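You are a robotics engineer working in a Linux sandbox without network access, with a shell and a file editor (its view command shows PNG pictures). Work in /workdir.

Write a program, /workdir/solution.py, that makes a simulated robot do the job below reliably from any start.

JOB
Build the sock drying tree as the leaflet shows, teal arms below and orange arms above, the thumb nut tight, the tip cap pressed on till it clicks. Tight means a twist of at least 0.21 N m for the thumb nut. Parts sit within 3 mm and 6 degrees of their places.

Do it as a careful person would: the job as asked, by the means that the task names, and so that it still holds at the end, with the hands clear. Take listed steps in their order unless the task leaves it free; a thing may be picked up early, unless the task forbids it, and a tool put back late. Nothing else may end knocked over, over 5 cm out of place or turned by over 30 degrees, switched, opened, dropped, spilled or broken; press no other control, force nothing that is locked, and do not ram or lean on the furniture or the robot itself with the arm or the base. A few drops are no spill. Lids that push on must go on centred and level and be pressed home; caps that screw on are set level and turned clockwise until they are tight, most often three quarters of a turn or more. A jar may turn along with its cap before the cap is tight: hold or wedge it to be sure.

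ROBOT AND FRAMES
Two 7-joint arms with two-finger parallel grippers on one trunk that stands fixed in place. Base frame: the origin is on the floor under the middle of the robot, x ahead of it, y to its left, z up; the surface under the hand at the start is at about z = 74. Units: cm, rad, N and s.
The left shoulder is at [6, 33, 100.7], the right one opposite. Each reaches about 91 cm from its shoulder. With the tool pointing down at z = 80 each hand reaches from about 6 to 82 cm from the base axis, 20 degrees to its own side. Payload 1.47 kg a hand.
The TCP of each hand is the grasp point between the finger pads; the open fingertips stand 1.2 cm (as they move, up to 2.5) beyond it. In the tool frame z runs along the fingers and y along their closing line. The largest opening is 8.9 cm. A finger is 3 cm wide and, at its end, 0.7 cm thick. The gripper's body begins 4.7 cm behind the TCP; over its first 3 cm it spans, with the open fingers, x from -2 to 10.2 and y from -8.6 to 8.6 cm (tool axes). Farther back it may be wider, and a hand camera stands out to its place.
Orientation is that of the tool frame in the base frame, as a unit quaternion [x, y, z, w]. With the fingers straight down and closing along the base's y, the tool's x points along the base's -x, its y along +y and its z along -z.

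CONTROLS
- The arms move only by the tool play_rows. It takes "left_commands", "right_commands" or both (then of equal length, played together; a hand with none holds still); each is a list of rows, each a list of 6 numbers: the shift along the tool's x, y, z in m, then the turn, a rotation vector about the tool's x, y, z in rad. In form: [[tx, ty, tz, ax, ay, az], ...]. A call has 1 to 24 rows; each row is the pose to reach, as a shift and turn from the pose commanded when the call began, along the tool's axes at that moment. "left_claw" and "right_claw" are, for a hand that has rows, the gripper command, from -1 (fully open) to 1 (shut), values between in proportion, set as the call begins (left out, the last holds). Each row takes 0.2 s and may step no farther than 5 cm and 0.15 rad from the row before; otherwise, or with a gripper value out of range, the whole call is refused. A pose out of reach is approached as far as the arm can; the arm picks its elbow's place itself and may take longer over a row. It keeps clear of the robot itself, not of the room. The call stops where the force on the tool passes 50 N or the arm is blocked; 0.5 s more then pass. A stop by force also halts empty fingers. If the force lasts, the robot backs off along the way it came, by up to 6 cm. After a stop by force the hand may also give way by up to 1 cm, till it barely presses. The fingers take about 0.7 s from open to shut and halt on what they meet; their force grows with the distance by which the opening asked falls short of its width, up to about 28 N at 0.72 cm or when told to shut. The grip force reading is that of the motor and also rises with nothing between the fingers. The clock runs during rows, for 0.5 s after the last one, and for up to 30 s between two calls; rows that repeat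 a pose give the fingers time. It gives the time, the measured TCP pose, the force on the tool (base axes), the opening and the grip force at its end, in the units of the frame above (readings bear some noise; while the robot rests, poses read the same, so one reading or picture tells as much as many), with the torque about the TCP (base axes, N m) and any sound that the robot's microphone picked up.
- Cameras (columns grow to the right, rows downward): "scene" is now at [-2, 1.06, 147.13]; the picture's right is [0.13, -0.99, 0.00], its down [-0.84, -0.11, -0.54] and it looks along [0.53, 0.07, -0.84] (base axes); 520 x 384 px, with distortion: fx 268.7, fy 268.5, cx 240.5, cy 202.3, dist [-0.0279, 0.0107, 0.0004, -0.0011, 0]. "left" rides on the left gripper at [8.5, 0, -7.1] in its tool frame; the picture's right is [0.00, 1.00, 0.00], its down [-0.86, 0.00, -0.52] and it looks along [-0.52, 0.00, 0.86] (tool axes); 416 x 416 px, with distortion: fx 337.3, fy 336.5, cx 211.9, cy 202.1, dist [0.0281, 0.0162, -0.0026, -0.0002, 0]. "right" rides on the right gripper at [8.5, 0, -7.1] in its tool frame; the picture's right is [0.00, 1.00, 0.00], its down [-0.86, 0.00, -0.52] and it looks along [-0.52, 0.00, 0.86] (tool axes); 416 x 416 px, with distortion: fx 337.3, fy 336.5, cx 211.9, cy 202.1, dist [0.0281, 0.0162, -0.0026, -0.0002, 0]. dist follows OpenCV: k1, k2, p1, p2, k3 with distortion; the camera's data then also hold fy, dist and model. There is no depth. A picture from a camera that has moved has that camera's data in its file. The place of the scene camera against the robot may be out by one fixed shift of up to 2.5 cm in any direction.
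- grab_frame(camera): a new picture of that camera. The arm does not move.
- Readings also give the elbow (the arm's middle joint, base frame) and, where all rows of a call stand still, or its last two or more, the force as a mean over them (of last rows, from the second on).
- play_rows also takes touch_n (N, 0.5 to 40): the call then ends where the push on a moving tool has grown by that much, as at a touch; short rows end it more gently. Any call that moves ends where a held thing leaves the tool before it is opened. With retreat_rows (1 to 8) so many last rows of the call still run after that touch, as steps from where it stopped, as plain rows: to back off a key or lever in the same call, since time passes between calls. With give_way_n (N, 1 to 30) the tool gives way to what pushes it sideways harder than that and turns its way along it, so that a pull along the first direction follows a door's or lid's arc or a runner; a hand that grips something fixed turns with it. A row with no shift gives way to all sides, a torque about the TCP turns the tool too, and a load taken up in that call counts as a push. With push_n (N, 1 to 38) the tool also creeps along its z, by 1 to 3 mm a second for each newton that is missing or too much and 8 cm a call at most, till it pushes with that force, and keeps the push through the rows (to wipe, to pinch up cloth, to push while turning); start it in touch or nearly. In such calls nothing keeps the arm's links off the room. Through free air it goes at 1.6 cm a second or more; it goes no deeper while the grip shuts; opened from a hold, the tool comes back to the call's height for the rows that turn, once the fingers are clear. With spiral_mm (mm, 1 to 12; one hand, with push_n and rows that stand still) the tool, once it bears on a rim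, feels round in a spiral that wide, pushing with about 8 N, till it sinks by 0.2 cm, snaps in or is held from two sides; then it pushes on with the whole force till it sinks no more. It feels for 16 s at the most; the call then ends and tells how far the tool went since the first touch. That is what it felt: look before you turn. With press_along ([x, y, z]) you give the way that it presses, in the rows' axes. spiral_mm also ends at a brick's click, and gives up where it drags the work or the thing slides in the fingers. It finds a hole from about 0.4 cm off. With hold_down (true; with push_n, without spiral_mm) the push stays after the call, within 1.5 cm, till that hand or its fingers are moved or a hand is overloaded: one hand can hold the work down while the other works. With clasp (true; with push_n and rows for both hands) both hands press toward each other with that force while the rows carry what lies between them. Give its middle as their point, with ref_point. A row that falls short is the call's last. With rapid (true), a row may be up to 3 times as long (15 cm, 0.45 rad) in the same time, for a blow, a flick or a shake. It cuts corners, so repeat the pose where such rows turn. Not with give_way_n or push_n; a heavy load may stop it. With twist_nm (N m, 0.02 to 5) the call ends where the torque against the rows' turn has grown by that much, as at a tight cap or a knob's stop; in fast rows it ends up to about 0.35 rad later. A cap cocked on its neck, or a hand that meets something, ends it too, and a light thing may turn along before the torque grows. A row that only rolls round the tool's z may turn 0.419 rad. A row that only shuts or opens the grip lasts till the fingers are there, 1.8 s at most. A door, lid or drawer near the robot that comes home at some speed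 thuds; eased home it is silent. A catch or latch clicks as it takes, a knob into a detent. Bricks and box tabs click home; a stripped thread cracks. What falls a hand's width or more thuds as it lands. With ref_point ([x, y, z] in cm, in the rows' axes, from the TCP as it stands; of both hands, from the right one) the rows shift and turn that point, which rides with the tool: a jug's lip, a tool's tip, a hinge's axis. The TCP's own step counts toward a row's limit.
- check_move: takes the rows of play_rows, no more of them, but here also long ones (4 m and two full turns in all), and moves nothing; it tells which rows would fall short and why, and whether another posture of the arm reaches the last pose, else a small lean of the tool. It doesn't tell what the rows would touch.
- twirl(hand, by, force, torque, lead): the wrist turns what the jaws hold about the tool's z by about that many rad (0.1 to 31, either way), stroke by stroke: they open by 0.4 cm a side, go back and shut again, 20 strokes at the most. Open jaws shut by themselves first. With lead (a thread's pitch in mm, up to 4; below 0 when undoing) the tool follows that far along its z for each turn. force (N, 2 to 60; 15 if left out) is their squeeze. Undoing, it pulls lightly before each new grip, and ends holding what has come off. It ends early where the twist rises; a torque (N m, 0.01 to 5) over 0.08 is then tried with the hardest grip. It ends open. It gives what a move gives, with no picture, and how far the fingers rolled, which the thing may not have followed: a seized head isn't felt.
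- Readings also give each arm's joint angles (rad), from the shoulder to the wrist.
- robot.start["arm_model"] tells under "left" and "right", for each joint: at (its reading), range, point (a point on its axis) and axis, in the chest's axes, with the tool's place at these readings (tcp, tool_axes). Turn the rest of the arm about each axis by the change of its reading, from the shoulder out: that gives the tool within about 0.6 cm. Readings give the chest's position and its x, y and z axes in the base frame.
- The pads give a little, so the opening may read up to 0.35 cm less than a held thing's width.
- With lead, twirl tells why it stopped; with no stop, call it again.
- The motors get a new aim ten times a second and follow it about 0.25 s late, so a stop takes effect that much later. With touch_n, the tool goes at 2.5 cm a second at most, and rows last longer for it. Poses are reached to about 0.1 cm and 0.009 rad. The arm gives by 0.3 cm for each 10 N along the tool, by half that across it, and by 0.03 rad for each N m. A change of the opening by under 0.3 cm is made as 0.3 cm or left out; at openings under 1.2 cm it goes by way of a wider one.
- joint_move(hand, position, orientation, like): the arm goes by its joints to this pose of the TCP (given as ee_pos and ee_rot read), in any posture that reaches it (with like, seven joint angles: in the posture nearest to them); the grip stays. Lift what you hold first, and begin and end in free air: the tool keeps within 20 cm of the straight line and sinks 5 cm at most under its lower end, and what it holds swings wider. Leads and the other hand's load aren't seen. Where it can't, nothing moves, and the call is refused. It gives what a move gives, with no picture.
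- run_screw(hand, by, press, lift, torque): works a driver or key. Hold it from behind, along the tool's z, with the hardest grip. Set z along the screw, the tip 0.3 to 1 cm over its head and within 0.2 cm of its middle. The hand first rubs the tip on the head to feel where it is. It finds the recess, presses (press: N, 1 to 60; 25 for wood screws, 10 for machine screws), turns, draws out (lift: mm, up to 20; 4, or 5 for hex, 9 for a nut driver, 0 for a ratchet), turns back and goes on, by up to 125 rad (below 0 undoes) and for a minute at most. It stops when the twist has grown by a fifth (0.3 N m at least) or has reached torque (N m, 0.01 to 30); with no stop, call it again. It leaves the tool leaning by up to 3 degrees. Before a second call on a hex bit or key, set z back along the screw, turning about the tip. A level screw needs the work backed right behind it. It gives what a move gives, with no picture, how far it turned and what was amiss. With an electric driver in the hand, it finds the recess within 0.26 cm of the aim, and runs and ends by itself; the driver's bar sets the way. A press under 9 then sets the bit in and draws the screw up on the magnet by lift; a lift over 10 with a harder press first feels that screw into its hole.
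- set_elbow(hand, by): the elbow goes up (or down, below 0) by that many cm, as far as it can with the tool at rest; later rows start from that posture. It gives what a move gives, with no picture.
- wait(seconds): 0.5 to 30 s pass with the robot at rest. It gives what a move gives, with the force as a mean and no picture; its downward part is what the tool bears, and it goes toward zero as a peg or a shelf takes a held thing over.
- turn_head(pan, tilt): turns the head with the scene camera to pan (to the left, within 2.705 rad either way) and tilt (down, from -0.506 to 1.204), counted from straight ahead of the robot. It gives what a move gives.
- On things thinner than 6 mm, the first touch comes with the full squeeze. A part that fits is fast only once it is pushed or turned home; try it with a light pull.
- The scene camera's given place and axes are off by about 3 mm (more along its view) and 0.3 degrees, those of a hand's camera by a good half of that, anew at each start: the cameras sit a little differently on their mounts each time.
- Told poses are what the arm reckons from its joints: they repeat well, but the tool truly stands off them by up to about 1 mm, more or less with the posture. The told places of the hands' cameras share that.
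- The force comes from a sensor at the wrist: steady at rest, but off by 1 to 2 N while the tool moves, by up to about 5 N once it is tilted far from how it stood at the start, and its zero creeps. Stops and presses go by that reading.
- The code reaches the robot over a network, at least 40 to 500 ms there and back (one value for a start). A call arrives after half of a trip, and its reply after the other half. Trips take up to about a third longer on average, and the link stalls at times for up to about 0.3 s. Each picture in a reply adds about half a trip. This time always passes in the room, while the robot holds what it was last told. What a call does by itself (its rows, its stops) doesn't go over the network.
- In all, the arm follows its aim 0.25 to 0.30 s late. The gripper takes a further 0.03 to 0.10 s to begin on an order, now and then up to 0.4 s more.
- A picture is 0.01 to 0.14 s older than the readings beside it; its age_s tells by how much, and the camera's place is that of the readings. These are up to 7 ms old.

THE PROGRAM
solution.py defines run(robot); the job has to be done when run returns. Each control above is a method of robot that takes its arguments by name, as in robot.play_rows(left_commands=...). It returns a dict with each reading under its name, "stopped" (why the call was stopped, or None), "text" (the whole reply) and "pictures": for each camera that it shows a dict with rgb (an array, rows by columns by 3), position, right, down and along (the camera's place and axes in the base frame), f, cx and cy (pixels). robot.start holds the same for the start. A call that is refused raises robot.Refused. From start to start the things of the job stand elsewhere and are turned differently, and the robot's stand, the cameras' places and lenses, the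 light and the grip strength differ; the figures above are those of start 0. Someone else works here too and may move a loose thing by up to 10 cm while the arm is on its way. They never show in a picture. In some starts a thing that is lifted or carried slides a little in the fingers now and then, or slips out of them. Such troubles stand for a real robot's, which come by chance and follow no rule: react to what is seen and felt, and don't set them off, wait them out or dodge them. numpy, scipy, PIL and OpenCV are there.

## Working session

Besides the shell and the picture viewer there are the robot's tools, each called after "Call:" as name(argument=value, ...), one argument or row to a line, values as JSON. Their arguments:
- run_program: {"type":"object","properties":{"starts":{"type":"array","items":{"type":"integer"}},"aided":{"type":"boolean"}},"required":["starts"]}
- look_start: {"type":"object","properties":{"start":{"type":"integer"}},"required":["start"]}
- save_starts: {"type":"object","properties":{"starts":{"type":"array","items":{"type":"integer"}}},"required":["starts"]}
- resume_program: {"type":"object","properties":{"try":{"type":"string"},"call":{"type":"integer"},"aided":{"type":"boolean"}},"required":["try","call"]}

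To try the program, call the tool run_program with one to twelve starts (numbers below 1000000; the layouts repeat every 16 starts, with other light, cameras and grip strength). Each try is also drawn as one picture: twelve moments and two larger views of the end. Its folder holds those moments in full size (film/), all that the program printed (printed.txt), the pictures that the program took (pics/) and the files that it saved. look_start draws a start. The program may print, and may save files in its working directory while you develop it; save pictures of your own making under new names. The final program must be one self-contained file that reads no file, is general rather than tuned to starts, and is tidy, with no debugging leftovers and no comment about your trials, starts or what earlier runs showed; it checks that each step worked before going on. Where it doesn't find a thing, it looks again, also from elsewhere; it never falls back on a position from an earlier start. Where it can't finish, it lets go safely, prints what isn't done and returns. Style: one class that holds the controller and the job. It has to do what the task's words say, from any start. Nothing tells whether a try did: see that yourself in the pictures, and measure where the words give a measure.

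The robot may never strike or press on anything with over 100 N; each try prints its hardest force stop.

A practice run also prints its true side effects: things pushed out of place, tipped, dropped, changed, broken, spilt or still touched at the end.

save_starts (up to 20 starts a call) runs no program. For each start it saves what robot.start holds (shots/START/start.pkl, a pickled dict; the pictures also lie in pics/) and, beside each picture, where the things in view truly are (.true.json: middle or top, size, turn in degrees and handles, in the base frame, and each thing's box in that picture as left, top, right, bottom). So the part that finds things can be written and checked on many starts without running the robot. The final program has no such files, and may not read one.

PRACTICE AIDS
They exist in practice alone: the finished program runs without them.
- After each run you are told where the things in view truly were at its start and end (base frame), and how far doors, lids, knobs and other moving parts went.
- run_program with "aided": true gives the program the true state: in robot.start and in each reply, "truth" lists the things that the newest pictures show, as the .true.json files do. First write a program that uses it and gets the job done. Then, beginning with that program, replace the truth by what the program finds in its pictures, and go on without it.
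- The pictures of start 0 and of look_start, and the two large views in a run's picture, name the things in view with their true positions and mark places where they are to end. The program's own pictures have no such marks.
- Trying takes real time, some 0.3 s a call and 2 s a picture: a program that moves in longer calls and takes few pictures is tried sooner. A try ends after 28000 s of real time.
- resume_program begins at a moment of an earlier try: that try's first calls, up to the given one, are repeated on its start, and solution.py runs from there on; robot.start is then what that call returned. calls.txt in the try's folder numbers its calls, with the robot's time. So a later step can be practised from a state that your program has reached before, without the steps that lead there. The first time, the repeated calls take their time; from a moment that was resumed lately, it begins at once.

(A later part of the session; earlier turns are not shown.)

```bash
cd /workdir && ls && wc -l src/*.py && cat src/a_geom.py
```

```text
ba.py
core.py
crop.py
data.py
dev.py
e1.py
e2.py
geo.py
lib0.py
m2.py
m3.py
meas.py
mk.py
mont.py
pics
proto_base.py
runs
shots
solution.py
src
start0
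t1.py
t2.py
t3.py
t4.py
t5.py
t6.py
v
vis.py
  306 src/a_geom.py
  332 src/b_vision.py
  223 src/c_motion.py
   68 src/d_setup.py
  125 src/e_job.py
    1 src/z_run.py
 1055 total
"""Builds the sock drying tree with two arms.

Lengths are in cm and poses are 4 x 4 matrices in the base frame. The parts are
found by their colours, measured by fitting their edges in the hand cameras'
pictures, and carried along paths that are checked against a model of the table.
"""
import itertools
import math
from types import SimpleNamespace as Record

import cv2
import numpy as np
from scipy.spatial.transform import Rotation

X, Y, Z = np.eye(3)
DOWN = np.diag([-1.0, 1.0, -1.0])
SIDE = {"left": 1, "right": -1}
OTHER = {"left": "right", "right": "left"}
TABLE_TOP, BOARD_TOP = 74.0, 75.2
WIDEST = 8.89


# ---------------------------------------------------------------- geometry

def unit(v):
    v = np.asarray(v, float)
    return v / (np.linalg.norm(v, axis=-1, keepdims=True) + 1e-12)


def turn(axis, degrees):
    return cv2.Rodrigues(np.asarray(axis, float) * math.radians(degrees))[0]


def pose(position=(0, 0, 0), rotation=None):
    t = np.eye(4)
    t[:3, 3] = position
    if rotation is not None:
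        t[:3, :3] = rotation
    return t


def spin(axis, degrees):
    return pose(rotation=turn(axis, degrees))


def inverse(t):
    return pose(-t[:3, :3].T @ t[:3, 3], t[:3, :3].T)


def apply(t, points):
    return np.asarray(points) @ t[:3, :3].T + t[:3, 3]


def step_pose(step):
    """The pose that a shift and a rotation vector stand for."""
    return pose(step[:3], cv2.Rodrigues(np.asarray(step[3:], float))[0])


def step_between(a, b):
    """The shift and rotation vector that lead from pose a to pose b, in a's axes."""
    d = inverse(a) @ b
    return np.concatenate([d[:3, 3], Rotation.from_matrix(d[:3, :3]).as_rotvec()])


def apart(a, b):
    """The distance and the angle in degrees between two poses."""
    step = step_between(a, b)
    return np.linalg.norm(step[:3]), math.degrees(np.linalg.norm(step[3:]))


def straight(a, b, pace):
    """Poses on the straight way from a to b, at most pace apart."""
    step = step_between(a, b)
    count = max(1, math.ceil(max(np.linalg.norm(step[:3]) / pace, np.linalg.norm(step[3:]) / 0.13)))
    return [a @ step_pose(step * k / count) for k in range(1, count + 1)]


def block(low, high):
    return Record(round=False, frame=pose(np.add(low, high) / 2), half=np.subtract(high, low) / 2)


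def drum(radius, bottom, top):
    return Record(round=True, frame=pose(Z * (bottom + top) / 2), half=np.array([radius, radius, (top - bottom) / 2]))


def placed(solids, t):
    return [Record(round=s.round, frame=t @ s.frame, half=s.half) for s in solids]


def balls_in(low, high, radius):
    """Balls (x, y, z, radius) that fill a box."""
    spans = [np.linspace(a + radius, b - radius, 1 + math.ceil(max(0, b - a - 2 * radius - 1e-6) / (1.3 * radius)))
             for a, b in zip(low, high)]
    return np.array([[*centre, radius] for centre in itertools.product(*spans)])


def moved(balls, t):
    return np.hstack([apply(t, balls[:, :3]), balls[:, 3:]])


def stack(solids):
    return Record(frames=np.array([s.frame for s in solids]), half=np.array([s.half for s in solids]),
                  round=np.array([s.round for s in solids]))


def clearance(balls, world):
    """The least gap between the balls and a stack of solids, or 5 if it is more."""
    centres, reach = world.frames[:, :3, 3], np.einsum("mij,mj->mi", np.abs(world.frames[:, :3, :3]), world.half) + 5
    low, high = (balls[:, :3] - balls[:, 3:]).min(0), (balls[:, :3] + balls[:, 3:]).max(0)
    near = ((centres + reach > low) & (centres - reach < high)).all(1)
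    q = np.abs((balls[:, :3] - centres[near, None]) @ world.frames[near, :3, :3])
    drums = world.round[near]
    q[drums, :, 0] = np.hypot(q[drums, :, 0], q[drums, :, 1])
    q[drums, :, 1] = 0
    q -= world.half[near, None]
    gaps = np.linalg.norm(np.maximum(q, 0), axis=2) + np.minimum(q.max(2), 0) - balls[:, 3]
    return gaps.min(initial=5.0)


def hidden(points, eye, solids):
    """Tells for each point whether a solid stands between it and the eye."""
    out = np.zeros(len(points), bool)
    for s in solids:
        back = inverse(s.frame)
        p = apply(back, points)
        d = apply(back, eye) - p + 1e-9
        first, second = (-s.half - p) / d, (s.half - p) / d
        near, far = np.minimum(first, second), np.maximum(first, second)
        if s.round:
            a, b = (d[:, :2] ** 2).sum(1), (p[:, :2] * d[:, :2]).sum(1)
            root = np.sqrt(np.maximum(b * b - a * ((p[:, :2] ** 2).sum(1) - s.half[0] ** 2), 0))
            near[:, :2], far[:, :2] = ((-b - root) / a)[:, None], ((-b + root) / a)[:, None]
        out |= np.maximum(near.max(1), 0) < np.minimum(far.min(1), 1) - 1e-4
    return out


# ------------------------------------------------------------------ shapes
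# An edge is a row of: point, tangent, the normals of its two faces, bevel.
# A profile is a row of: radius, height and the normal's two parts, on a turned surface.

def segment(p, q, a, b, bevel=0.0):
    p, q = np.asarray(p, float), np.asarray(q, float)
    count = max(4, round(np.linalg.norm(q - p) / 0.3))
    s = (np.arange(count)[:, None] + 0.9) / (count + 0.8)
    return np.hstack([p + s * (q - p), np.tile([*unit(q - p), *a, *b, bevel], (count, 1))])


def ring(radius, z, up, side=1):
    count = max(24, round(radius * 18))
    out = np.array([[math.cos(a), math.sin(a), 0] for a in np.arange(count) * 2 * math.pi / count])
    return np.hstack([out * radius + Z * z, np.cross(Z, out), np.tile(Z * up, (count, 1)), out * side, np.zeros((count, 1))])


def box_edges(low, high, bevel=0.0, skip=None):
    """The edges of a box, without those of the face skip = (axis, sign)."""
    ends = {-1: np.add(low, bevel), 1: np.subtract(high, bevel)}
    rows = []
    for (i, j, k), sj, sk in itertools.product(((0, 1, 2), (1, 0, 2), (2, 0, 1)), (-1, 1), (-1, 1)):
        if skip not in ((j, sj), (k, sk)):
            p = ends[-1].copy()
            p[j], p[k] = ends[sj][j], ends[sk][k]
            q = p.copy()
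            q[i] = ends[1][i]
            rows.append(segment(p, q, np.eye(3)[k] * sk, np.eye(3)[j] * sj, bevel))
    return np.vstack(rows)


def square_rim(centre, width, degrees, up):
    rows = []
    for k in range(4):
        out, along = turn(Z, degrees + 90 * k)[:, :2].T * width / 2
        rows.append(segment(centre + out - along, centre + out + along, Z * up, -unit(out)))
    return np.vstack(rows)


def wall(radius, bottom, top):
    return np.array([[radius, z, 1, 0] for z in np.linspace(bottom, top, 4 + round((top - bottom) * 3))[1:-1]])


def turned_shape(kind, colour, radius, height, edges, profile=None):
    h = height / 2
    r = min(radius, h, 0.7)
    balls = balls_in([-radius, -radius, -h], [radius, radius, h], r)
    balls[:, :2] *= np.minimum(1, (radius - r) / (np.hypot(balls[:, 0], balls[:, 1]) + 1e-9))[:, None]
    return Record(kind=kind, colour=colour, width=2 * radius, height=height, edges=np.vstack(edges), balls=balls,
                  profile=wall(radius, -h, h) if profile is None else profile, solids=[drum(radius, -h, h)])


def tube_shape(kind, colour, radius, bore, height):
    edges = [ring(r, up * height / 2, up, side) for r, side in ((radius, 1), (bore, -1)) for up in (1, -1)]
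    return turned_shape(kind, colour, radius, height, edges)


def hub_shape(colour, radius, socket_turn):
    edges = []
    for up in (1, -1):
        edges += [ring(radius, up * 0.8, up), square_rim(Z * up * 0.8, 1.27, 0, up)]
        edges += [square_rim(turn(Z, socket_turn + 90 * k) @ [2.0, 0, up * 0.8], 0.85, socket_turn, up) for k in range(4)]
    shape = turned_shape("hub", colour, radius, 1.6, edges)
    shape.sockets = [spin(Z, socket_turn + 90 * k) @ pose([2.0, 0, 0.8]) for k in range(4)]
    return shape


def cap_shape():
    dome = [[math.cos(a), 0.05 + math.sin(a), math.cos(a), math.sin(a)] for a in np.radians(np.arange(4, 90, 6))]
    return turned_shape("cap", "yellow", 1.0, 2.1, [ring(1.0, -1.05, -1)], np.vstack([wall(1.0, -1.05, 0.05), dome]))


def arm_shape(colour, length, clips):
    """An arm: the origin is where the peg meets the bar, x runs along the bar and z is up."""
    bar, peg = ([-0.38, -0.5, 0], [length - 0.38, 0.5, 0.87]), ([-0.38, -0.38, -1.4], [0.38, 0.38, 0])
    prongs = [([x - 0.55, -0.3, -2.63], [x + 0.55, 0.3, 0]) for x in clips]
    return Record(kind="arm", colour=colour, width=1.0, length=length, clips=clips, profile=np.zeros((0, 4)),
                  edges=np.vstack([box_edges(*bar, 0.1), box_edges(*peg, skip=(2, 1))]),
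                  solids=[block(np.add(bar[0], 0.04), np.subtract(bar[1], 0.04))] + [block(*b) for b in [peg] + prongs],
                  balls=np.vstack([balls_in(*bar, 0.43), balls_in(*peg, 0.38)] + [balls_in(*b, 0.3) for b in prongs]))


def stand_shape():
    """The foot with its pole: the origin is on the board, under the pole."""
    pole = [-0.59, -0.59, 2.95], [0.59, 0.59, SHOULDER]
    return Record(kind="stand", profile=np.vstack([wall(1.77, 1.2, 2.1), wall(0.38, SHOULDER, POLE_TOP - 0.3)]),
                  edges=np.vstack([ring(8.42, 2.25, 1), ring(8.03, 2.25, 1, -1), box_edges(*pole, skip=(2, -1)), ring(0.29, POLE_TOP, 1)]),
                  solids=[drum(8.4, 0, 2.2), drum(1.77, 0, 2.95), block(*pole), drum(0.3, SHOULDER, POLE_TOP - 0.05)])


def leaflet_shape():
    """The leaflet on its easel: the origin is the middle of its lower edge."""
    lean = spin(Y, 30)
    corners, front = apply(lean, [[0, -21, 0], [0, 21, 0], [0, 21, 30], [0, -21, 30]]), -lean[:3, 0]
    sides = [segment(p, q, front, unit(0.05 * unit((p + q) / 2 - corners.mean(0)) - front)) for p, q in zip(corners, np.roll(corners, 1, 0))]
    return Record(edges=np.vstack(sides)[::3], profile=np.zeros((0, 4)), lean=lean,
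                  solids=placed([block([0.1, -20.9, 0.1], [0.6, 20.9, 29.9])], lean) + [block([0.2, -21.5, -0.5], [14, 21.5, -0.1])])


def board_solids():
    """The table and the work board with its racks, from the middle of the foot."""
    solids = [block([-80, -120, -10], [80, 120, TABLE_TOP - BOARD_TOP]), block([-16, -39, -5], [14, 39, 0])]
    solids += [block([-14.5, y - 0.3, 0], [3, y + 0.3, 3.5]) for y in (30.85, 20.6, -20.6, -27.85)]
    for side in (1, -1):
        solids += placed([drum(0.7, 0, 1.5)], pose([9.5, side * 17, 0])) + placed([drum(1.9, 0, 0.8)], pose([9.45, side * 24.5, 0]))
    return solids


SHOULDER, POLE_TOP = 21.5, 24.35
STAND, LEAFLET = stand_shape(), leaflet_shape()
SHAPES = {
    "long spacer": tube_shape("spacer", "white", 1.4, 0.9, 7.5),
    "short spacer": tube_shape("spacer", "white", 1.4, 0.9, 5.0),
    "teal hub": hub_shape("teal", 2.9, 0),
    "orange hub": hub_shape("orange", 2.8, 45),
    "teal arm": arm_shape("teal", 12.9, (4.0, 7.3, 10.6)),
    "orange arm": arm_shape("orange", 9.9, (4.0, 7.6)),
    "lock disc": tube_shape("disc", "grey", 2.8, 0.9, 0.6),
    "thumb nut": tube_shape("nut", "black", 1.5, 0.425, 1.4),
    "tip cap": cap_shape(),
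}
STEPS = ["long spacer", "teal hub", *["teal arm"] * 4, "lock disc", "short spacer",
         "orange hub", *["orange arm"] * 4, "lock disc", "thumb nut", "tip cap"]
LEVELS = [2.95, 10.45, *[12.05] * 4, 12.92, 13.52, 18.52, *[20.12] * 4, 20.99, 21.59, 23.0]


# ----------------------------------------------------------------- gripper

def fingertip(gap):
    """How far the fingertips stand beyond the TCP at this opening."""
    return math.sqrt(5.5 ** 2 - (gap / 2 - 0.9) ** 2) - 3.0


def finger_boxes(gap):
    tip, boxes = fingertip(gap), []
    for half_width, thickness, start, end in ((1.5, 0.7, 1.2, 0), (1.5, 1.5, 4.5, 1), (1.3, 2.8, 6.5, 4), (1.3, 4.2, 9.5, 5.5)):
        for a, b in ((gap / 2, gap / 2 + thickness), (-gap / 2 - thickness, -gap / 2)):
            boxes.append(([-half_width, a, tip - start], [half_width, b, tip - end]))
    return boxes


BODY_BALLS = np.vstack([balls_in(low, high, radius) for low, high, radius in (
    ([-2.3, -4.8, -7], [2.3, 4.8, -4.7], 1.0), ([-3.2, -5, -10], [3.2, 5, -6.2], 1.5), ([-3.9, -5, -17], [3.9, 5, -9], 2.5),
    ([-5.7, -2.5, -12], [-2, 2.5, -8.2], 1.0), ([6.8, -2, -10], [10.6, 2, -5.8], 1.0), ([3, -1.5, -13], [9.5, 1.5, -8.5], 1.5))])


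def hand_balls(gap):
    """The gripper with its camera as balls in the tool frame."""
    corners = [[x, y * side, fingertip(gap), 0] for x in (-1.5, 1.5) for y in (gap / 2, gap / 2 + 0.6) for side in (1, -1)]
    fingers = [balls_in(low, high, min(high[1] - low[1], 2.6) / 2) for low, high in finger_boxes(gap)]
    return np.vstack([corners, *fingers, BODY_BALLS])


def grasps(shape):
    """Ways to hold the shape, each with the tool's pose in the shape's frame, the width and a cost."""
    ways = []

    def add(spot, rotation, width, aside, depth, cost):
        ways.append(Record(tool=pose(spot, rotation) @ pose([-aside, 0, depth - fingertip(width)]), width=width, cost=cost))

    if shape.kind == "arm":
        for x, heading, lean, depth in itertools.product(np.arange(3.0, shape.length - 1, 0.5), (0, 180), range(-45, 46, 15), (1.0, 0.6)):
            add([x, 0, 0.43], turn(Y, lean) @ turn(Z, heading) @ DOWN, 1.0, 0, depth, 0.25 * x + abs(lean) / 60 + 2 * (1 - depth))
        return ways
    spots = {"spacer": (shape.height / 2 - 1.0, 0), "cap": (-0.2,)}.get(shape.kind, (0,))
    for (k, z), heading, lean, depth in itertools.product(enumerate(spots), range(0, 360, 15), range(-90, 91, 15), (1.2, 0.9, 0.62, 0.4, 0.2)):
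        for aside in (0, -0.8 * np.sign(lean)) if 0 < abs(lean) < 90 else (0,):
            add(Z * z, turn(Z, heading) @ turn(Y, lean) @ DOWN, shape.width, aside, depth,
                abs(lean) / 30 + 0.6 / depth + 0.3 * k + 0.3 * abs(aside))
    return ways
```

```bash
cd /workdir && cat src/c_motion.py
```

```text
class SockTree:
    """The controller of both arms and the job that they do."""

    def __init__(self, robot):
        self.robot = robot
        self.reply = robot.start
        self.model = robot.start["arm_model"]
        self.chest = pose(robot.start["chest position"], np.array(robot.start["chest axes"]).T)
        self.aim = {hand: self.tool(hand) for hand in SIDE}
        self.mount = {hand: inverse(self.tool(hand)) @ make_view(robot.start["pictures"][hand]).told for hand in SIDE}
        self.mount_error = {hand: np.eye(4) for hand in SIDE}
        self.held = {hand: None for hand in SIDE}
        self.white = {}
        self.ground = [block([-80, -120, 60], [150, 120, BOARD_TOP + POLE_TOP + 0.5])]
        self.leaflet = []
        self.board = self.stand = None
        self.parts = [Record(name=name, shape=SHAPES[name], pose=None, grip=None, fitted=False) for name in STEPS]
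        self.random = np.random.default_rng(0)

    # ---------------------------------------------------------------- readings

    def tool(self, hand):
        return pose(self.reply[hand + "_ee_pos"], Rotation.from_quat(self.reply[hand + "_ee_rot"]).as_matrix())

    def joints(self, hand):
        return np.array(self.reply[hand + "_joint angles"])

    def gap(self, hand):
        return self.reply[hand + "_finger_gap"]

    def force(self, hand):
        return np.array(self.reply[hand + "_contact_force"])

    # -------------------------------------------------------------- kinematics

    def forward(self, hand, joints):
        """The tool's pose at these joint angles, and a point and the axis of each joint."""
        model, t, points, axes = self.model[hand], self.chest, [], []
        for point, axis, change in zip(np.array(model["point"]), np.array(model["axis"]), joints - model["at"]):
            points.append(apply(t, point))
            axes.append(t[:3, :3] @ axis)
            rotation = cv2.Rodrigues(axis * change)[0]
            t = t @ pose(point - rotation @ point, rotation)
        return t @ pose(model["tcp"], np.array(model["tool_axes"]).T), np.array(points), np.array(axes)

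    def solve(self, hand, goal, joints):
        """The joint angles for the goal that are come to from these, or None if it is out of reach."""
        low, high = np.array(self.model[hand]["range"]).T + [[0.12], [-0.12]]
        low[3] = 0.55
        joints = joints.copy()
        for _ in range(40):
            t, points, axes = self.forward(hand, joints)
            error = (step_between(t, goal).reshape(2, 3) @ t[:3, :3].T).ravel() / [30, 30, 30, 1, 1, 1]
            if np.linalg.norm(error) < 0.003:
                joints[6] = (joints[6] + math.pi) % (2 * math.pi) - math.pi
                return joints if low[6] < joints[6] < high[6] else None
            jacobian = np.vstack([np.cross(axes, t[:3, 3] - points).T / 30, axes.T])
            roll = error[3:] @ axes[6]
            if abs(roll) > 0.5:
                joints[6] += roll
                continue
            change = jacobian.T @ np.linalg.solve(jacobian @ jacobian.T + 0.002 * np.eye(6), error)
            joints += change / max(1, np.abs(change).max() / 0.25)
            joints[:6] = joints[:6].clip(low[:6], high[:6])
        return None

    def easy_posture(self, hand, goal):
        """The joint angles for the goal with the elbow up and out."""
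        return self.solve(hand, goal, np.array([0.7, -0.35, -0.3, 2.1, -0.1, 1.3, -2.5]))

    def arm_balls(self, hand, joints):
        tool, points, _ = self.forward(hand, joints)
        chain = [points[3], points[5], apply(tool, [0, 0, -24.7]), apply(tool, [0, 0, -17])]
        return np.array([[*(a + (b - a) * f), 5.0] for a, b in zip(chain, chain[1:]) for f in np.linspace(0, 1, 7)])

    # ---------------------------------------------------------------- planning

    def things(self, *without):
        """The solids of the leaflet, the stand and the parts, wherever they are."""
        solids = self.leaflet + ([] if self.stand is None else placed(STAND.solids, self.stand))
        for part in self.parts:
            if part.pose is not None and not any(part is other for other in without):
                solids += placed(part.shape.solids, part.pose)
        return solids

    def world(self, hand, *without):
        """All that this hand must keep clear of."""
        other_hand = placed([block([-6, -9, -30], [11, 9, 3])], self.aim[OTHER[hand]])
        return stack(self.ground + self.things(*without) + other_hand)

    def load_balls(self, hand, gap=None):
        """The hand and what it holds, in the tool frame."""
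        balls, part = hand_balls(self.gap(hand) if gap is None else gap), self.held[hand]
        return balls if part is None else np.vstack([balls, moved(part.shape.balls, part.grip)])

    def sweep(self, hand, start, end):
        """Joint angles on the way between two postures, close enough for one row each."""
        count = 1
        while True:
            postures = [start + (end - start) * k / count for k in range(count + 1)]
            poses = [self.forward(hand, q)[0] for q in postures]
            worst = max(max(distance / 3.5, angle / 7.2) for distance, angle in map(apart, poses, poses[1:]))
            if worst <= 1:
                return postures[1:], poses[1:]
            count = math.ceil(count * worst)

    def detours(self, hand, start, goal):
        """Lists of poses to go by, the simplest first."""
        shoulder = self.forward(hand, self.joints(hand))[1][0]

        def over(t, z, inward):
            position = t[:3, 3] + unit((shoulder - t[:3, 3]) * [1, 1, 0]) * inward
            return pose([*position[:2], max(z, position[2])], t[:3, :3])

        yield []
        for z, inward in itertools.product((92, 100, 106, 112), (0, 8)):
            yield from ([over(start, z, inward)], [over(goal, z, inward)], [over(start, z, inward), over(goal, z, inward)])
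        for _ in range(60):
            near = [pose(self.random.uniform([-8, -8, 0], [8, 8, 8])) @ t @ pose(-Z * self.random.uniform(0, 8)) for t in (start, goal)]
            high = [over(t, self.random.uniform(100, 116), self.random.uniform(0, 15)) for t in near]
            yield [near[0], *high, near[1]]

    def route(self, hand, goal):
        """Poses that lead the hand and its load to the goal through free air, or None."""
        world, load, start = self.world(hand), self.load_balls(hand), self.aim[hand]
        ends = [(t[:3, 3], clearance(moved(load, t), world)) for t in (start, goal)]
        if ends[1][1] < 0.2:
            return None

        def free(q, t):
            margin = min(1.5, *(gap - 0.3 + 0.15 * np.linalg.norm(t[:3, 3] - end) for end, gap in ends))
            return clearance(moved(load, t), world) > margin and clearance(self.arm_balls(hand, q), world) > min(margin, 0.5)

        for stops in self.detours(hand, start, goal):
            joints, path = self.joints(hand), []
            for stop in [*stops, goal]:
                target = self.solve(hand, stop, joints)
                if target is None:
                    break
                postures, poses = self.sweep(hand, joints, target)
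                if not all(map(free, postures, poses)):
                    break
                joints, path = target, path + poses + [stop]
            else:
                return path
        return None

    # ------------------------------------------------------------------ motion

    def play(self, hand, poses, gap=None, **options):
        """Moves the tool through the poses; tells whether it got to the last one."""
        for first in range(0, len(poses), 22):
            batch = poses[first:first + 22]
            rows = [(step_between(self.aim[hand], t) / [100, 100, 100, 1, 1, 1]).tolist() for t in batch]
            call = {hand + "_commands": rows, **options}
            if gap is not None:
                call[hand + "_claw"] = float(np.clip(1 - 2 * gap / WIDEST, -1, 1))
            self.reply = self.robot.play_rows(**call)
            distance, angle = apart(self.tool(hand), batch[-1])
            if self.reply["stopped"] or "push_n" in options or distance > 0.4 or angle > 2:
                self.aim[hand] = self.tool(hand)
                return False
            self.aim[hand] = batch[-1]
        return True

    def line(self, hand, goal, pace=3.0, **options):
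        return self.play(hand, straight(self.aim[hand], goal, pace), **options)

    def shift(self, hand, offset, pace=3.0, **options):
        return self.line(hand, pose(offset) @ self.aim[hand], pace, **options)

    def set_gap(self, hand, gap):
        if abs(self.gap(hand) - gap) > 0.3 or gap == 0:
            self.play(hand, [self.aim[hand]] * 3, gap)

    def travel(self, hand, goal):
        """Takes the hand to the goal on a checked path; tells whether it got there."""
        for _ in range(3):
            path = self.route(hand, goal)
            if path is None:
                return False
            if self.play(hand, path):
                return True
            if self.reply["stopped"]:
                return False
        return False

    def relax(self, hand):
        """Brings the elbow back to its easy place while the tool stands in free air."""
        t = self.aim[hand]
        posture = self.easy_posture(hand, t)
        if posture is None or not 0.2 < np.abs(posture - self.joints(hand)).max() < 3:
            return
        try:
            self.reply = self.robot.joint_move(hand=hand, position=t[:3, 3].tolist(), like=posture.tolist(),
                                               orientation=Rotation.from_matrix(t[:3, :3]).as_quat().tolist())
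        except self.robot.Refused:
            pass

    def park(self, hand):
        home = pose([30, SIDE[hand] * 46, 110], turn(Z, SIDE[hand] * 60) @ DOWN)
        if apart(self.aim[hand], home)[0] > 1 and self.travel(hand, home):
            self.relax(hand)

    # ----------------------------------------------------------------- looking

    def look(self, camera):
        view = make_view(self.robot.grab_frame(camera=camera)["pictures"][camera])
        if camera in SIDE:
            view.hand, view.tool = camera, view.told @ inverse(self.mount[camera])
            view.frame = view.told @ self.mount_error[camera]
            view.fingers = placed([block(np.subtract(low, 0.08), np.add(high, 0.08)) for low, high in finger_boxes(self.gap(camera))], view.tool)
            if camera in self.white:
                sort_colours(view, self.white[camera])
        return view

    def viewpoint(self, hand, target, distance, heading, slant, aside=8.0):
        """The tool pose at which the camera sees the target from this heading, slanting from straight down."""
        sight = turn(Z, heading) @ turn(Y, -slant)
        camera = pose(target + sight @ Z * distance, sight @ turn(Y, -aside) @ np.array([Y, X, -Z]).T)
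        return camera @ inverse(self.mount[hand])
```

```bash
cd /workdir && cat src/d_setup.py src/e_job.py dev.py e2.py mk.py
```

```text
    def view_of(self, hand, target, distance, heading, slant):
        """A picture of the target from about this heading, or None if the hand can't get there."""
        for nearer, swing in itertools.product((1, 0.85, 1.25), (0, 25, -25, 50, -50, 90, -90, 135, -135, 180)):
            if self.travel(hand, self.viewpoint(hand, target, distance * nearer, heading + swing, slant)):
                return self.look(hand)
        return None

    def find_stand(self):
        """Clears the view and finds the foot with the scene camera."""
        for hand in SIDE:
            self.shift(hand, Z * max(1, 110 - self.aim[hand][2, 3]))
        for hand in SIDE:
            self.park(hand)
        for pan, tilt in ((0, 1.0), (0.3, 0.9), (-0.3, 0.9)):
            self.reply = self.robot.turn_head(pan=pan, tilt=tilt)
            foot = find_foot(self.look("scene"))
            if foot is not None:
                return pose(foot)
        raise RuntimeError("the foot of the tree was not found")

    def calibrate(self, hand):
        """Looks at the stand from all round, and so measures both it and the camera's place on the hand."""
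        views, top = [], self.stand[:3, 3] + Z * (POLE_TOP - 1.5)
        for heading, slant, distance in ((0, 20, 24), (40, 45, 22), (90, 20, 17), (130, 5, 20), (180, 12, 17), (270, 20, 17)):
            if self.travel(hand, self.viewpoint(hand, top, distance, SIDE[hand] * heading, slant, 0)):
                views.append(self.look(hand))
        if len(views) < 3:
            raise RuntimeError(f"the {hand} hand could not look at the stand")
        foot = find_foot(views[0])
        guess = fit(views, STAND, self.stand if foot is None else pose(foot), [1, 1, 0.1, 0.1, 0.1, 0.1], (24, 16, 10, 6)).pose
        result = fit(views, STAND, guess, [0.3, 0.3, 0.05, 0.1, 0.1, 0.1], (8, 6, 4, 3, 2, 1.5, 1.5), mount_spread=(0.2, 0.23))
        if result.match < 0.6:
            raise RuntimeError("the stand does not look as it should")
        self.mount_error[hand], self.stand = result.mount, pose(result.pose[:3, 3])
        for view in views:
            view.frame = view.told @ result.mount
        self.white[hand] = tray_white(views, self.stand)
        for view in views:
            sort_colours(view, self.white[hand])
        return views

    def survey(self):
        """Finds the stand, the leaflet and all parts."""
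        self.stand = self.find_stand()
        self.ground = placed(board_solids(), self.stand)
        self.leaflet = placed([block([0, -40, 0], [10, 40, 32])], self.stand @ pose([17, 0, -1.2], turn(Y, 30)))
        views = []
        for hand in SIDE:
            views += self.calibrate(hand)
            self.board = self.stand
            self.ground = placed(board_solids(), self.board)
            for x, y, heading in ((9, 14, 180), (7, 35, 180), (-3, 33, 135), (-7, 27, 60)):
                views.append(self.view_of(hand, apply(self.board, [x, y * SIDE[hand], 0]), 37, heading * SIDE[hand], 14))
            self.park(hand)
        views = [view for view in views if view is not None]
        self.leaflet = placed(LEAFLET.solids, find_leaflet(views, self.board[:3, 3], placed(STAND.solids, self.stand)))
        order = ["hub", "arm", "disc", "cap", "nut", "spacer"]
        for part in sorted(self.parts, key=lambda part: order.index(part.shape.kind)):
            self.locate(part, views, self.board[:2, 3], (24, 52))

    def locate(self, part, views, middle, reach):
        """Searches the views for the part, around a place on the table; tells whether it is there."""
        screens = self.things(part)
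        found = search(views, part.shape, np.subtract(middle, reach), np.add(middle, reach), screens, stack(self.ground + screens))
        if found is not None:
            part.pose = found.pose
        return found is not None

    # ----------------------------------------------------------------- picking

    def seats(self, part):
        """The poses in which the part may end in the tree."""
        done = [other for other in self.parts if other.fitted]
        if part.shape.kind == "arm":
            hub = [other for other in done if other.shape.kind == "hub"][-1]
            sockets = [hub.pose @ socket for socket in hub.shape.sockets]
            return [t for t in sockets if all(np.linalg.norm(t[:3, 3] - other.pose[:3, 3]) > 1 for other in done)]
        level = LEVELS[len(done)]
        step = 90 if part.shape.kind == "hub" else 15
        return [self.stand @ pose(Z * (level + part.shape.height / 2), turn(Z, a)) for a in range(0, 360, step)]

    def entry(self, part, seat):
        """The part's pose just over its way in."""
        if part.shape.kind == "arm":
            return pose(Z * 2.0) @ seat
        return pose([*seat[:2, 3], self.stand[2, 3] + POLE_TOP + part.shape.height / 2 + 0.8], seat[:3, :3])

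    def lowest(self, hand, tool, balls, world, travel):
        """How far the tool can go straight down, up to travel, before the hand comes too close to something."""
        for depth in np.arange(0.3, travel + 0.3, 0.3):
            if clearance(moved(balls, pose(-Z * min(depth, travel)) @ tool), world) < 0.35:
                return depth - 0.3
        return travel

    def way_in(self, hand, part, grasp, world):
        """The seat that is easiest to fill with this grasp and the cost of it, or None."""
        balls, options = hand_balls(grasp.width + 1.0), []
        for seat in self.seats(part):
            entry = self.entry(part, seat)
            tool = entry @ grasp.tool
            posture = self.easy_posture(hand, tool)
            if posture is None or self.easy_posture(hand, pose(Z * 2) @ tool) is None or clearance(moved(balls, tool), world) < 0.6:
                continue
            travel = entry[2, 3] - seat[2, 3]
            needed = travel if part.shape.kind in ("arm", "nut", "cap") else min(travel, POLE_TOP - SHOULDER + 1.8)
            if self.lowest(hand, tool, balls, world, needed) >= needed and clearance(self.arm_balls(hand, posture), world) > 1:
                options.append((0.1 * abs(posture[6]) + 0.5 * max(0, 1.2 - posture[3]), seat))
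        return min(options, key=lambda option: option[0], default=None)

    def plan(self, part):
        """The best hand, grasp and seat for the part as it lies, or None."""
        hands = sorted(SIDE, key=lambda hand: -SIDE[hand] * part.pose[1, 3])
        flips = [np.eye(4)] if part.shape.kind in ("arm", "cap") else [np.eye(4), spin(X, 180)]
        worlds = {hand: self.world(hand, part) for hand in hands}
        obstacles = stack(self.things(part))
        options = []
        for flip, grasp in itertools.product(flips, grasps(part.shape)):
            tool = part.pose @ flip @ grasp.tool
            if tool[2, 2] < -0.5:
                options += [(grasp.cost + 3 * (1 + tool[2, 2]) + 1.5 * k, hand, flip, grasp, tool) for k, hand in enumerate(hands)]
        best, ways = None, {}
        for cost, hand, flip, grasp, tool in sorted(options, key=lambda option: option[0]):
            if best is not None and cost > best.cost:
                break
            if clearance(moved(hand_balls(grasp.width), tool), worlds[hand]) < 0.1:
                continue
            for spare in (1.8, 1.0):
                balls = hand_balls(grasp.width + spare)
                if min(clearance(moved(balls, tool @ pose(-Z * back)), worlds[hand]) for back in (0, 1, 2, 3.5, 5)) > 0.1:
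                    break
            else:
                continue
            room = clearance(moved(balls, tool), obstacles)
            cost += 2 * max(0, 1 - room) + 1.8 - spare
            posture = self.easy_posture(hand, tool)
            if best is not None and cost > best.cost or posture is None or self.easy_posture(hand, tool @ pose(-Z * 5)) is None:
                continue
            if clearance(self.arm_balls(hand, posture), worlds[hand]) < 1:
                continue
            way = self.way_in(hand, part, grasp, worlds[hand])
            if way is not None and (best is None or cost + way[0] + 0.1 * abs(posture[6]) < best.cost + 0.3):
                best = Record(cost=cost + way[0] + 0.1 * abs(posture[6]) - 0.3, hand=hand, flip=flip, grasp=grasp, gap=grasp.width + spare, seat=way[1])
        return best

    def middle(self, part):
        return apply(part.pose, part.shape.solids[0].frame[:3, 3])

    def inspect(self, hand, part):
        """Looks at the part from close by and from two sides; tells whether it is still about there."""
        middle = self.middle(part)
        heading = SIDE[hand] * 110
        if part.shape.kind == "arm":
            across = math.degrees(math.atan2(part.pose[1, 0], part.pose[0, 0])) + 90
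            heading = min(across, across + 180, key=lambda a: abs((a - SIDE[hand] * 60 + 180) % 360 - 180))
        views = [self.view_of(hand, middle, 22, heading + swing, slant) for swing, slant in ((0, 35), (SIDE[hand] * 110, 22))]
        views = [view for view in views if view is not None]
        return views if views and self.locate(part, views, middle[:2], 9) else None

    def pick(self, part, plan, views):
        """Takes the part; tells whether the hand now holds it."""
        hand, grasp = plan.hand, plan.grasp
        part.pose = part.pose @ plan.flip
        self.set_gap(hand, plan.gap)
        if not self.travel(hand, part.pose @ grasp.tool @ pose(-Z * 5)):
            return False
        screens = self.things(part)
        view = self.look(hand)
        check = fit([view], part.shape, part.pose, [0.1, 0.1, 0.1, 1, 1, 1], (5, 3, 2), screens)
        if check.count > 20 and check.match < 0.4:
            return False
        part.pose = fit([view, *(v for v in views if v.hand == hand)], part.shape, check.pose, [0.2, 0.2, 0.2, 2, 2, 2], (4, 3, 2, 1.5), screens).pose
        tool = part.pose @ grasp.tool
        if not self.line(hand, tool, 0.5, touch_n=5):
            self.line(hand, tool @ pose(-Z * 5))
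            return False
        self.set_gap(hand, 0)
        if abs(self.gap(hand) - grasp.width) > 0.3:
            self.set_gap(hand, plan.gap)
            self.line(hand, tool @ pose(-Z * 5))
            return False
        self.held[hand], part.grip, part.pose = part, inverse(grasp.tool), None
        part.pinch = pose(Z * (fingertip(grasp.width) - 0.5))
        self.shift(hand, Z * 4.5, 1.0)
        return True

    def check_grip(self, hand, view):
        """Measures how the part sits in the fingers."""
        part = self.held[hand]
        roll = 2 if part.shape.kind == "hub" else 0.2
        result = fit([view], part.shape, view.tool @ part.grip, [0.15, 0.05, 0.08, 0.3, 2, roll], (10, 6, 4, 3, 2, 1.5), about=view.tool @ part.pinch)
        part.grip = inverse(view.tool) @ result.pose
        return result
import pickle,time
np.set_printoptions(suppress=True,precision=2,linewidth=220)
class Dev(SockTree):
    n=0; truth=[]; SAVE=True
    def look(s,camera,tag=''):
        g=s.robot.grab_frame; box={}
        class R:
            def grab_frame(_,camera): box['r']=g(camera=camera); return box['r']
        rb=s.robot; s.robot=R()
        try: v=SockTree.look(s,camera)
        finally: s.robot=rb
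        s.truth=box['r'].get('truth') or []
        if s.SAVE:
            p=dict(box['r']['pictures'][camera]); p.update(truth=s.truth,hand=v.hand,frame=v.frame,fingers=v.fingers,tool=getattr(v,'tool',None),t=s.reply['t'])
            pickle.dump(p,open(f'{s.n:03d}_{camera}{tag}.pkl','wb'))
        v.n=s.n; s.n+=1
        return v
    def rep(s,h,tag):
        l=s.reply; print(tag,l['t'],l[h+'_ee_pos'],'F',l[h+'_contact_force'],'T',l[h+'_wrist_torque'],'gap',l[h+'_finger_gap'],l[h+'_finger_force'],(l['stopped'] or '')[:110],[x for x in l['text'].split('\n') if not x.startswith(('left_','right_','chest','head','t:','left joints','right joints','stopped'))])
    def tr(s,name):
        for t in s.truth:
            if name in t['name']: print('   truth',t['name'],t['centre'],t['yaw'],t['tilt'])
class Counter:
    def __init__(s,r): s.r=r; s.k=0; s.start=r.start; s.Refused=r.Refused
    def __getattr__(s,name):
        f=getattr(s.r,name)
        def g(**kw):
            s.k+=1; return f(**kw)
        return g
def save(s,tag):
    d={k:v for k,v in s.__dict__.items() if k!='robot'}; d['reply']={k:v for k,v in s.reply.items() if k!='pictures'}
    pickle.dump((s.robot.k,d),open(f'state_{tag}.pk','wb')); print(f'== saved {tag} at call {s.robot.k}')
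def restore(robot,f):
    s=Dev.__new__(Dev); k,d=pickle.load(open(f,'rb')); s.__dict__.update(d); s.robot=Counter(robot); s.robot.k=k
    for p in s.parts: p.shape=SHAPES[p.name]
    return s
def dstep(a,b): return step_between(a,b)*[1,1,1,57.3,57.3,57.3]
def show(s,p):
    sh=p.shape; c=apply(p.pose,[sh.length/2-.38,0,.87-1.75]) if sh.kind=='arm' else p.pose[:3,3]
    T=[t for t in s.truth if all(w in t['name'] for w in p.name.split())]
    t=min(T,key=lambda t:np.linalg.norm(c-t['centre'])) if T else None
    print('   ',p.name,c,'yaw %.1f tilt %.1f'%(math.degrees(math.atan2(p.pose[1,0],p.pose[0,0])),math.degrees(math.acos(min(1,abs(p.pose[2,2]))))),'| truth',t and (t['centre'],t['yaw'],t['tilt']))
def fetch(s,p):
    hand='left' if s.middle(p)[1]>0 else 'right'
    s.park(OTHER[hand]); s.set_gap(hand,WIDEST)
    views=s.inspect(hand,p); show(s,p)
    b=s.plan(p); s.park(OTHER[b.hand])
    ok=s.pick(p,b,views); s.rep(b.hand,f'picked {ok} {b.grasp.tool[:3,3]}')
    return b
def thread(s,p):
    b=fetch(s,p); h=b.hand; entry=s.entry(p,b.seat)
    print('travel',s.travel(h,pose(Z*2)@entry@inverse(p.grip)))
    v=s.look(h,'_hover'); g=p.grip; r=s.check_grip(h,v); print('grip change',dstep(inverse(g),inverse(p.grip)),r.match,r.count,r.error)
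    f=fit([v],STAND,s.stand,[.15,.15,.03,.01,.01,.01],(6,4,3,2,1.5),placed(p.shape.solids,v.tool@p.grip)); print('stand',f.pose[:3,3],s.stand[:3,3],f.match,f.count)
    seat=f.pose@inverse(s.stand)@b.seat; entry=s.entry(p,seat); tool=entry@inverse(p.grip)
    s.line(h,tool); save(s,p.name.replace(' ','_')+'_over')
    depth=s.lowest(h,tool,hand_balls(b.grasp.width+1),s.world(h),entry[2,3]-seat[2,3]); print('depth',depth)
    goal=pose(-Z*depth)@tool
    ok=s.line(h,goal,.4,touch_n=3); s.rep(h,f'down {ok}'); print('  err',dstep(tool,s.tool(h)))
    if not ok:
        s.play(h,[s.aim[h]]*2,push_n=4,spiral_mm=3,press_along=(s.aim[h][:3,:3].T@-Z).tolist()); s.rep(h,'spiral'); print('  err',dstep(tool,s.tool(h)))
    s.look(h,'_on'); s.tr(p.name.split()[0])
    s.set_gap(h,b.grasp.width+1.2); s.rep(h,'open'); s.held[h]=None; p.pose=seat; p.fitted=True
    s.line(h,pose(Z*2)@tool); s.set_gap(h,WIDEST)
    v=s.view_of(h,seat[:3,3],24,SIDE[h]*90,35)
    r=fit([v],p.shape,p.pose,[.1,.1,.2,.5,.5,3],screens=s.things(p)); p.pose=r.pose; show(s,p); print(r.match); s.tr('foot')
def run(robot):
    s=Dev(Counter(robot)); s.SAVE=False; s.survey(); s.SAVE=True; save(s,'survey')
    for p in s.parts[:2]: thread(s,p)
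    save(s,'hub')
import sys,glob
src=''.join(open(f).read() for f in sorted(glob.glob('/workdir/src/[a-y]_*.py')))
open('/workdir/core.py','w').write(src)
if len(sys.argv)>1:
    out=src+'\n'+open('/workdir/dev.py').read()+'\n'+open(sys.argv[1]).read()
else: out=src+open('/workdir/src/z_run.py').read()
open('/workdir/solution.py','w').write(out)
compile(out,'solution.py','exec')
```

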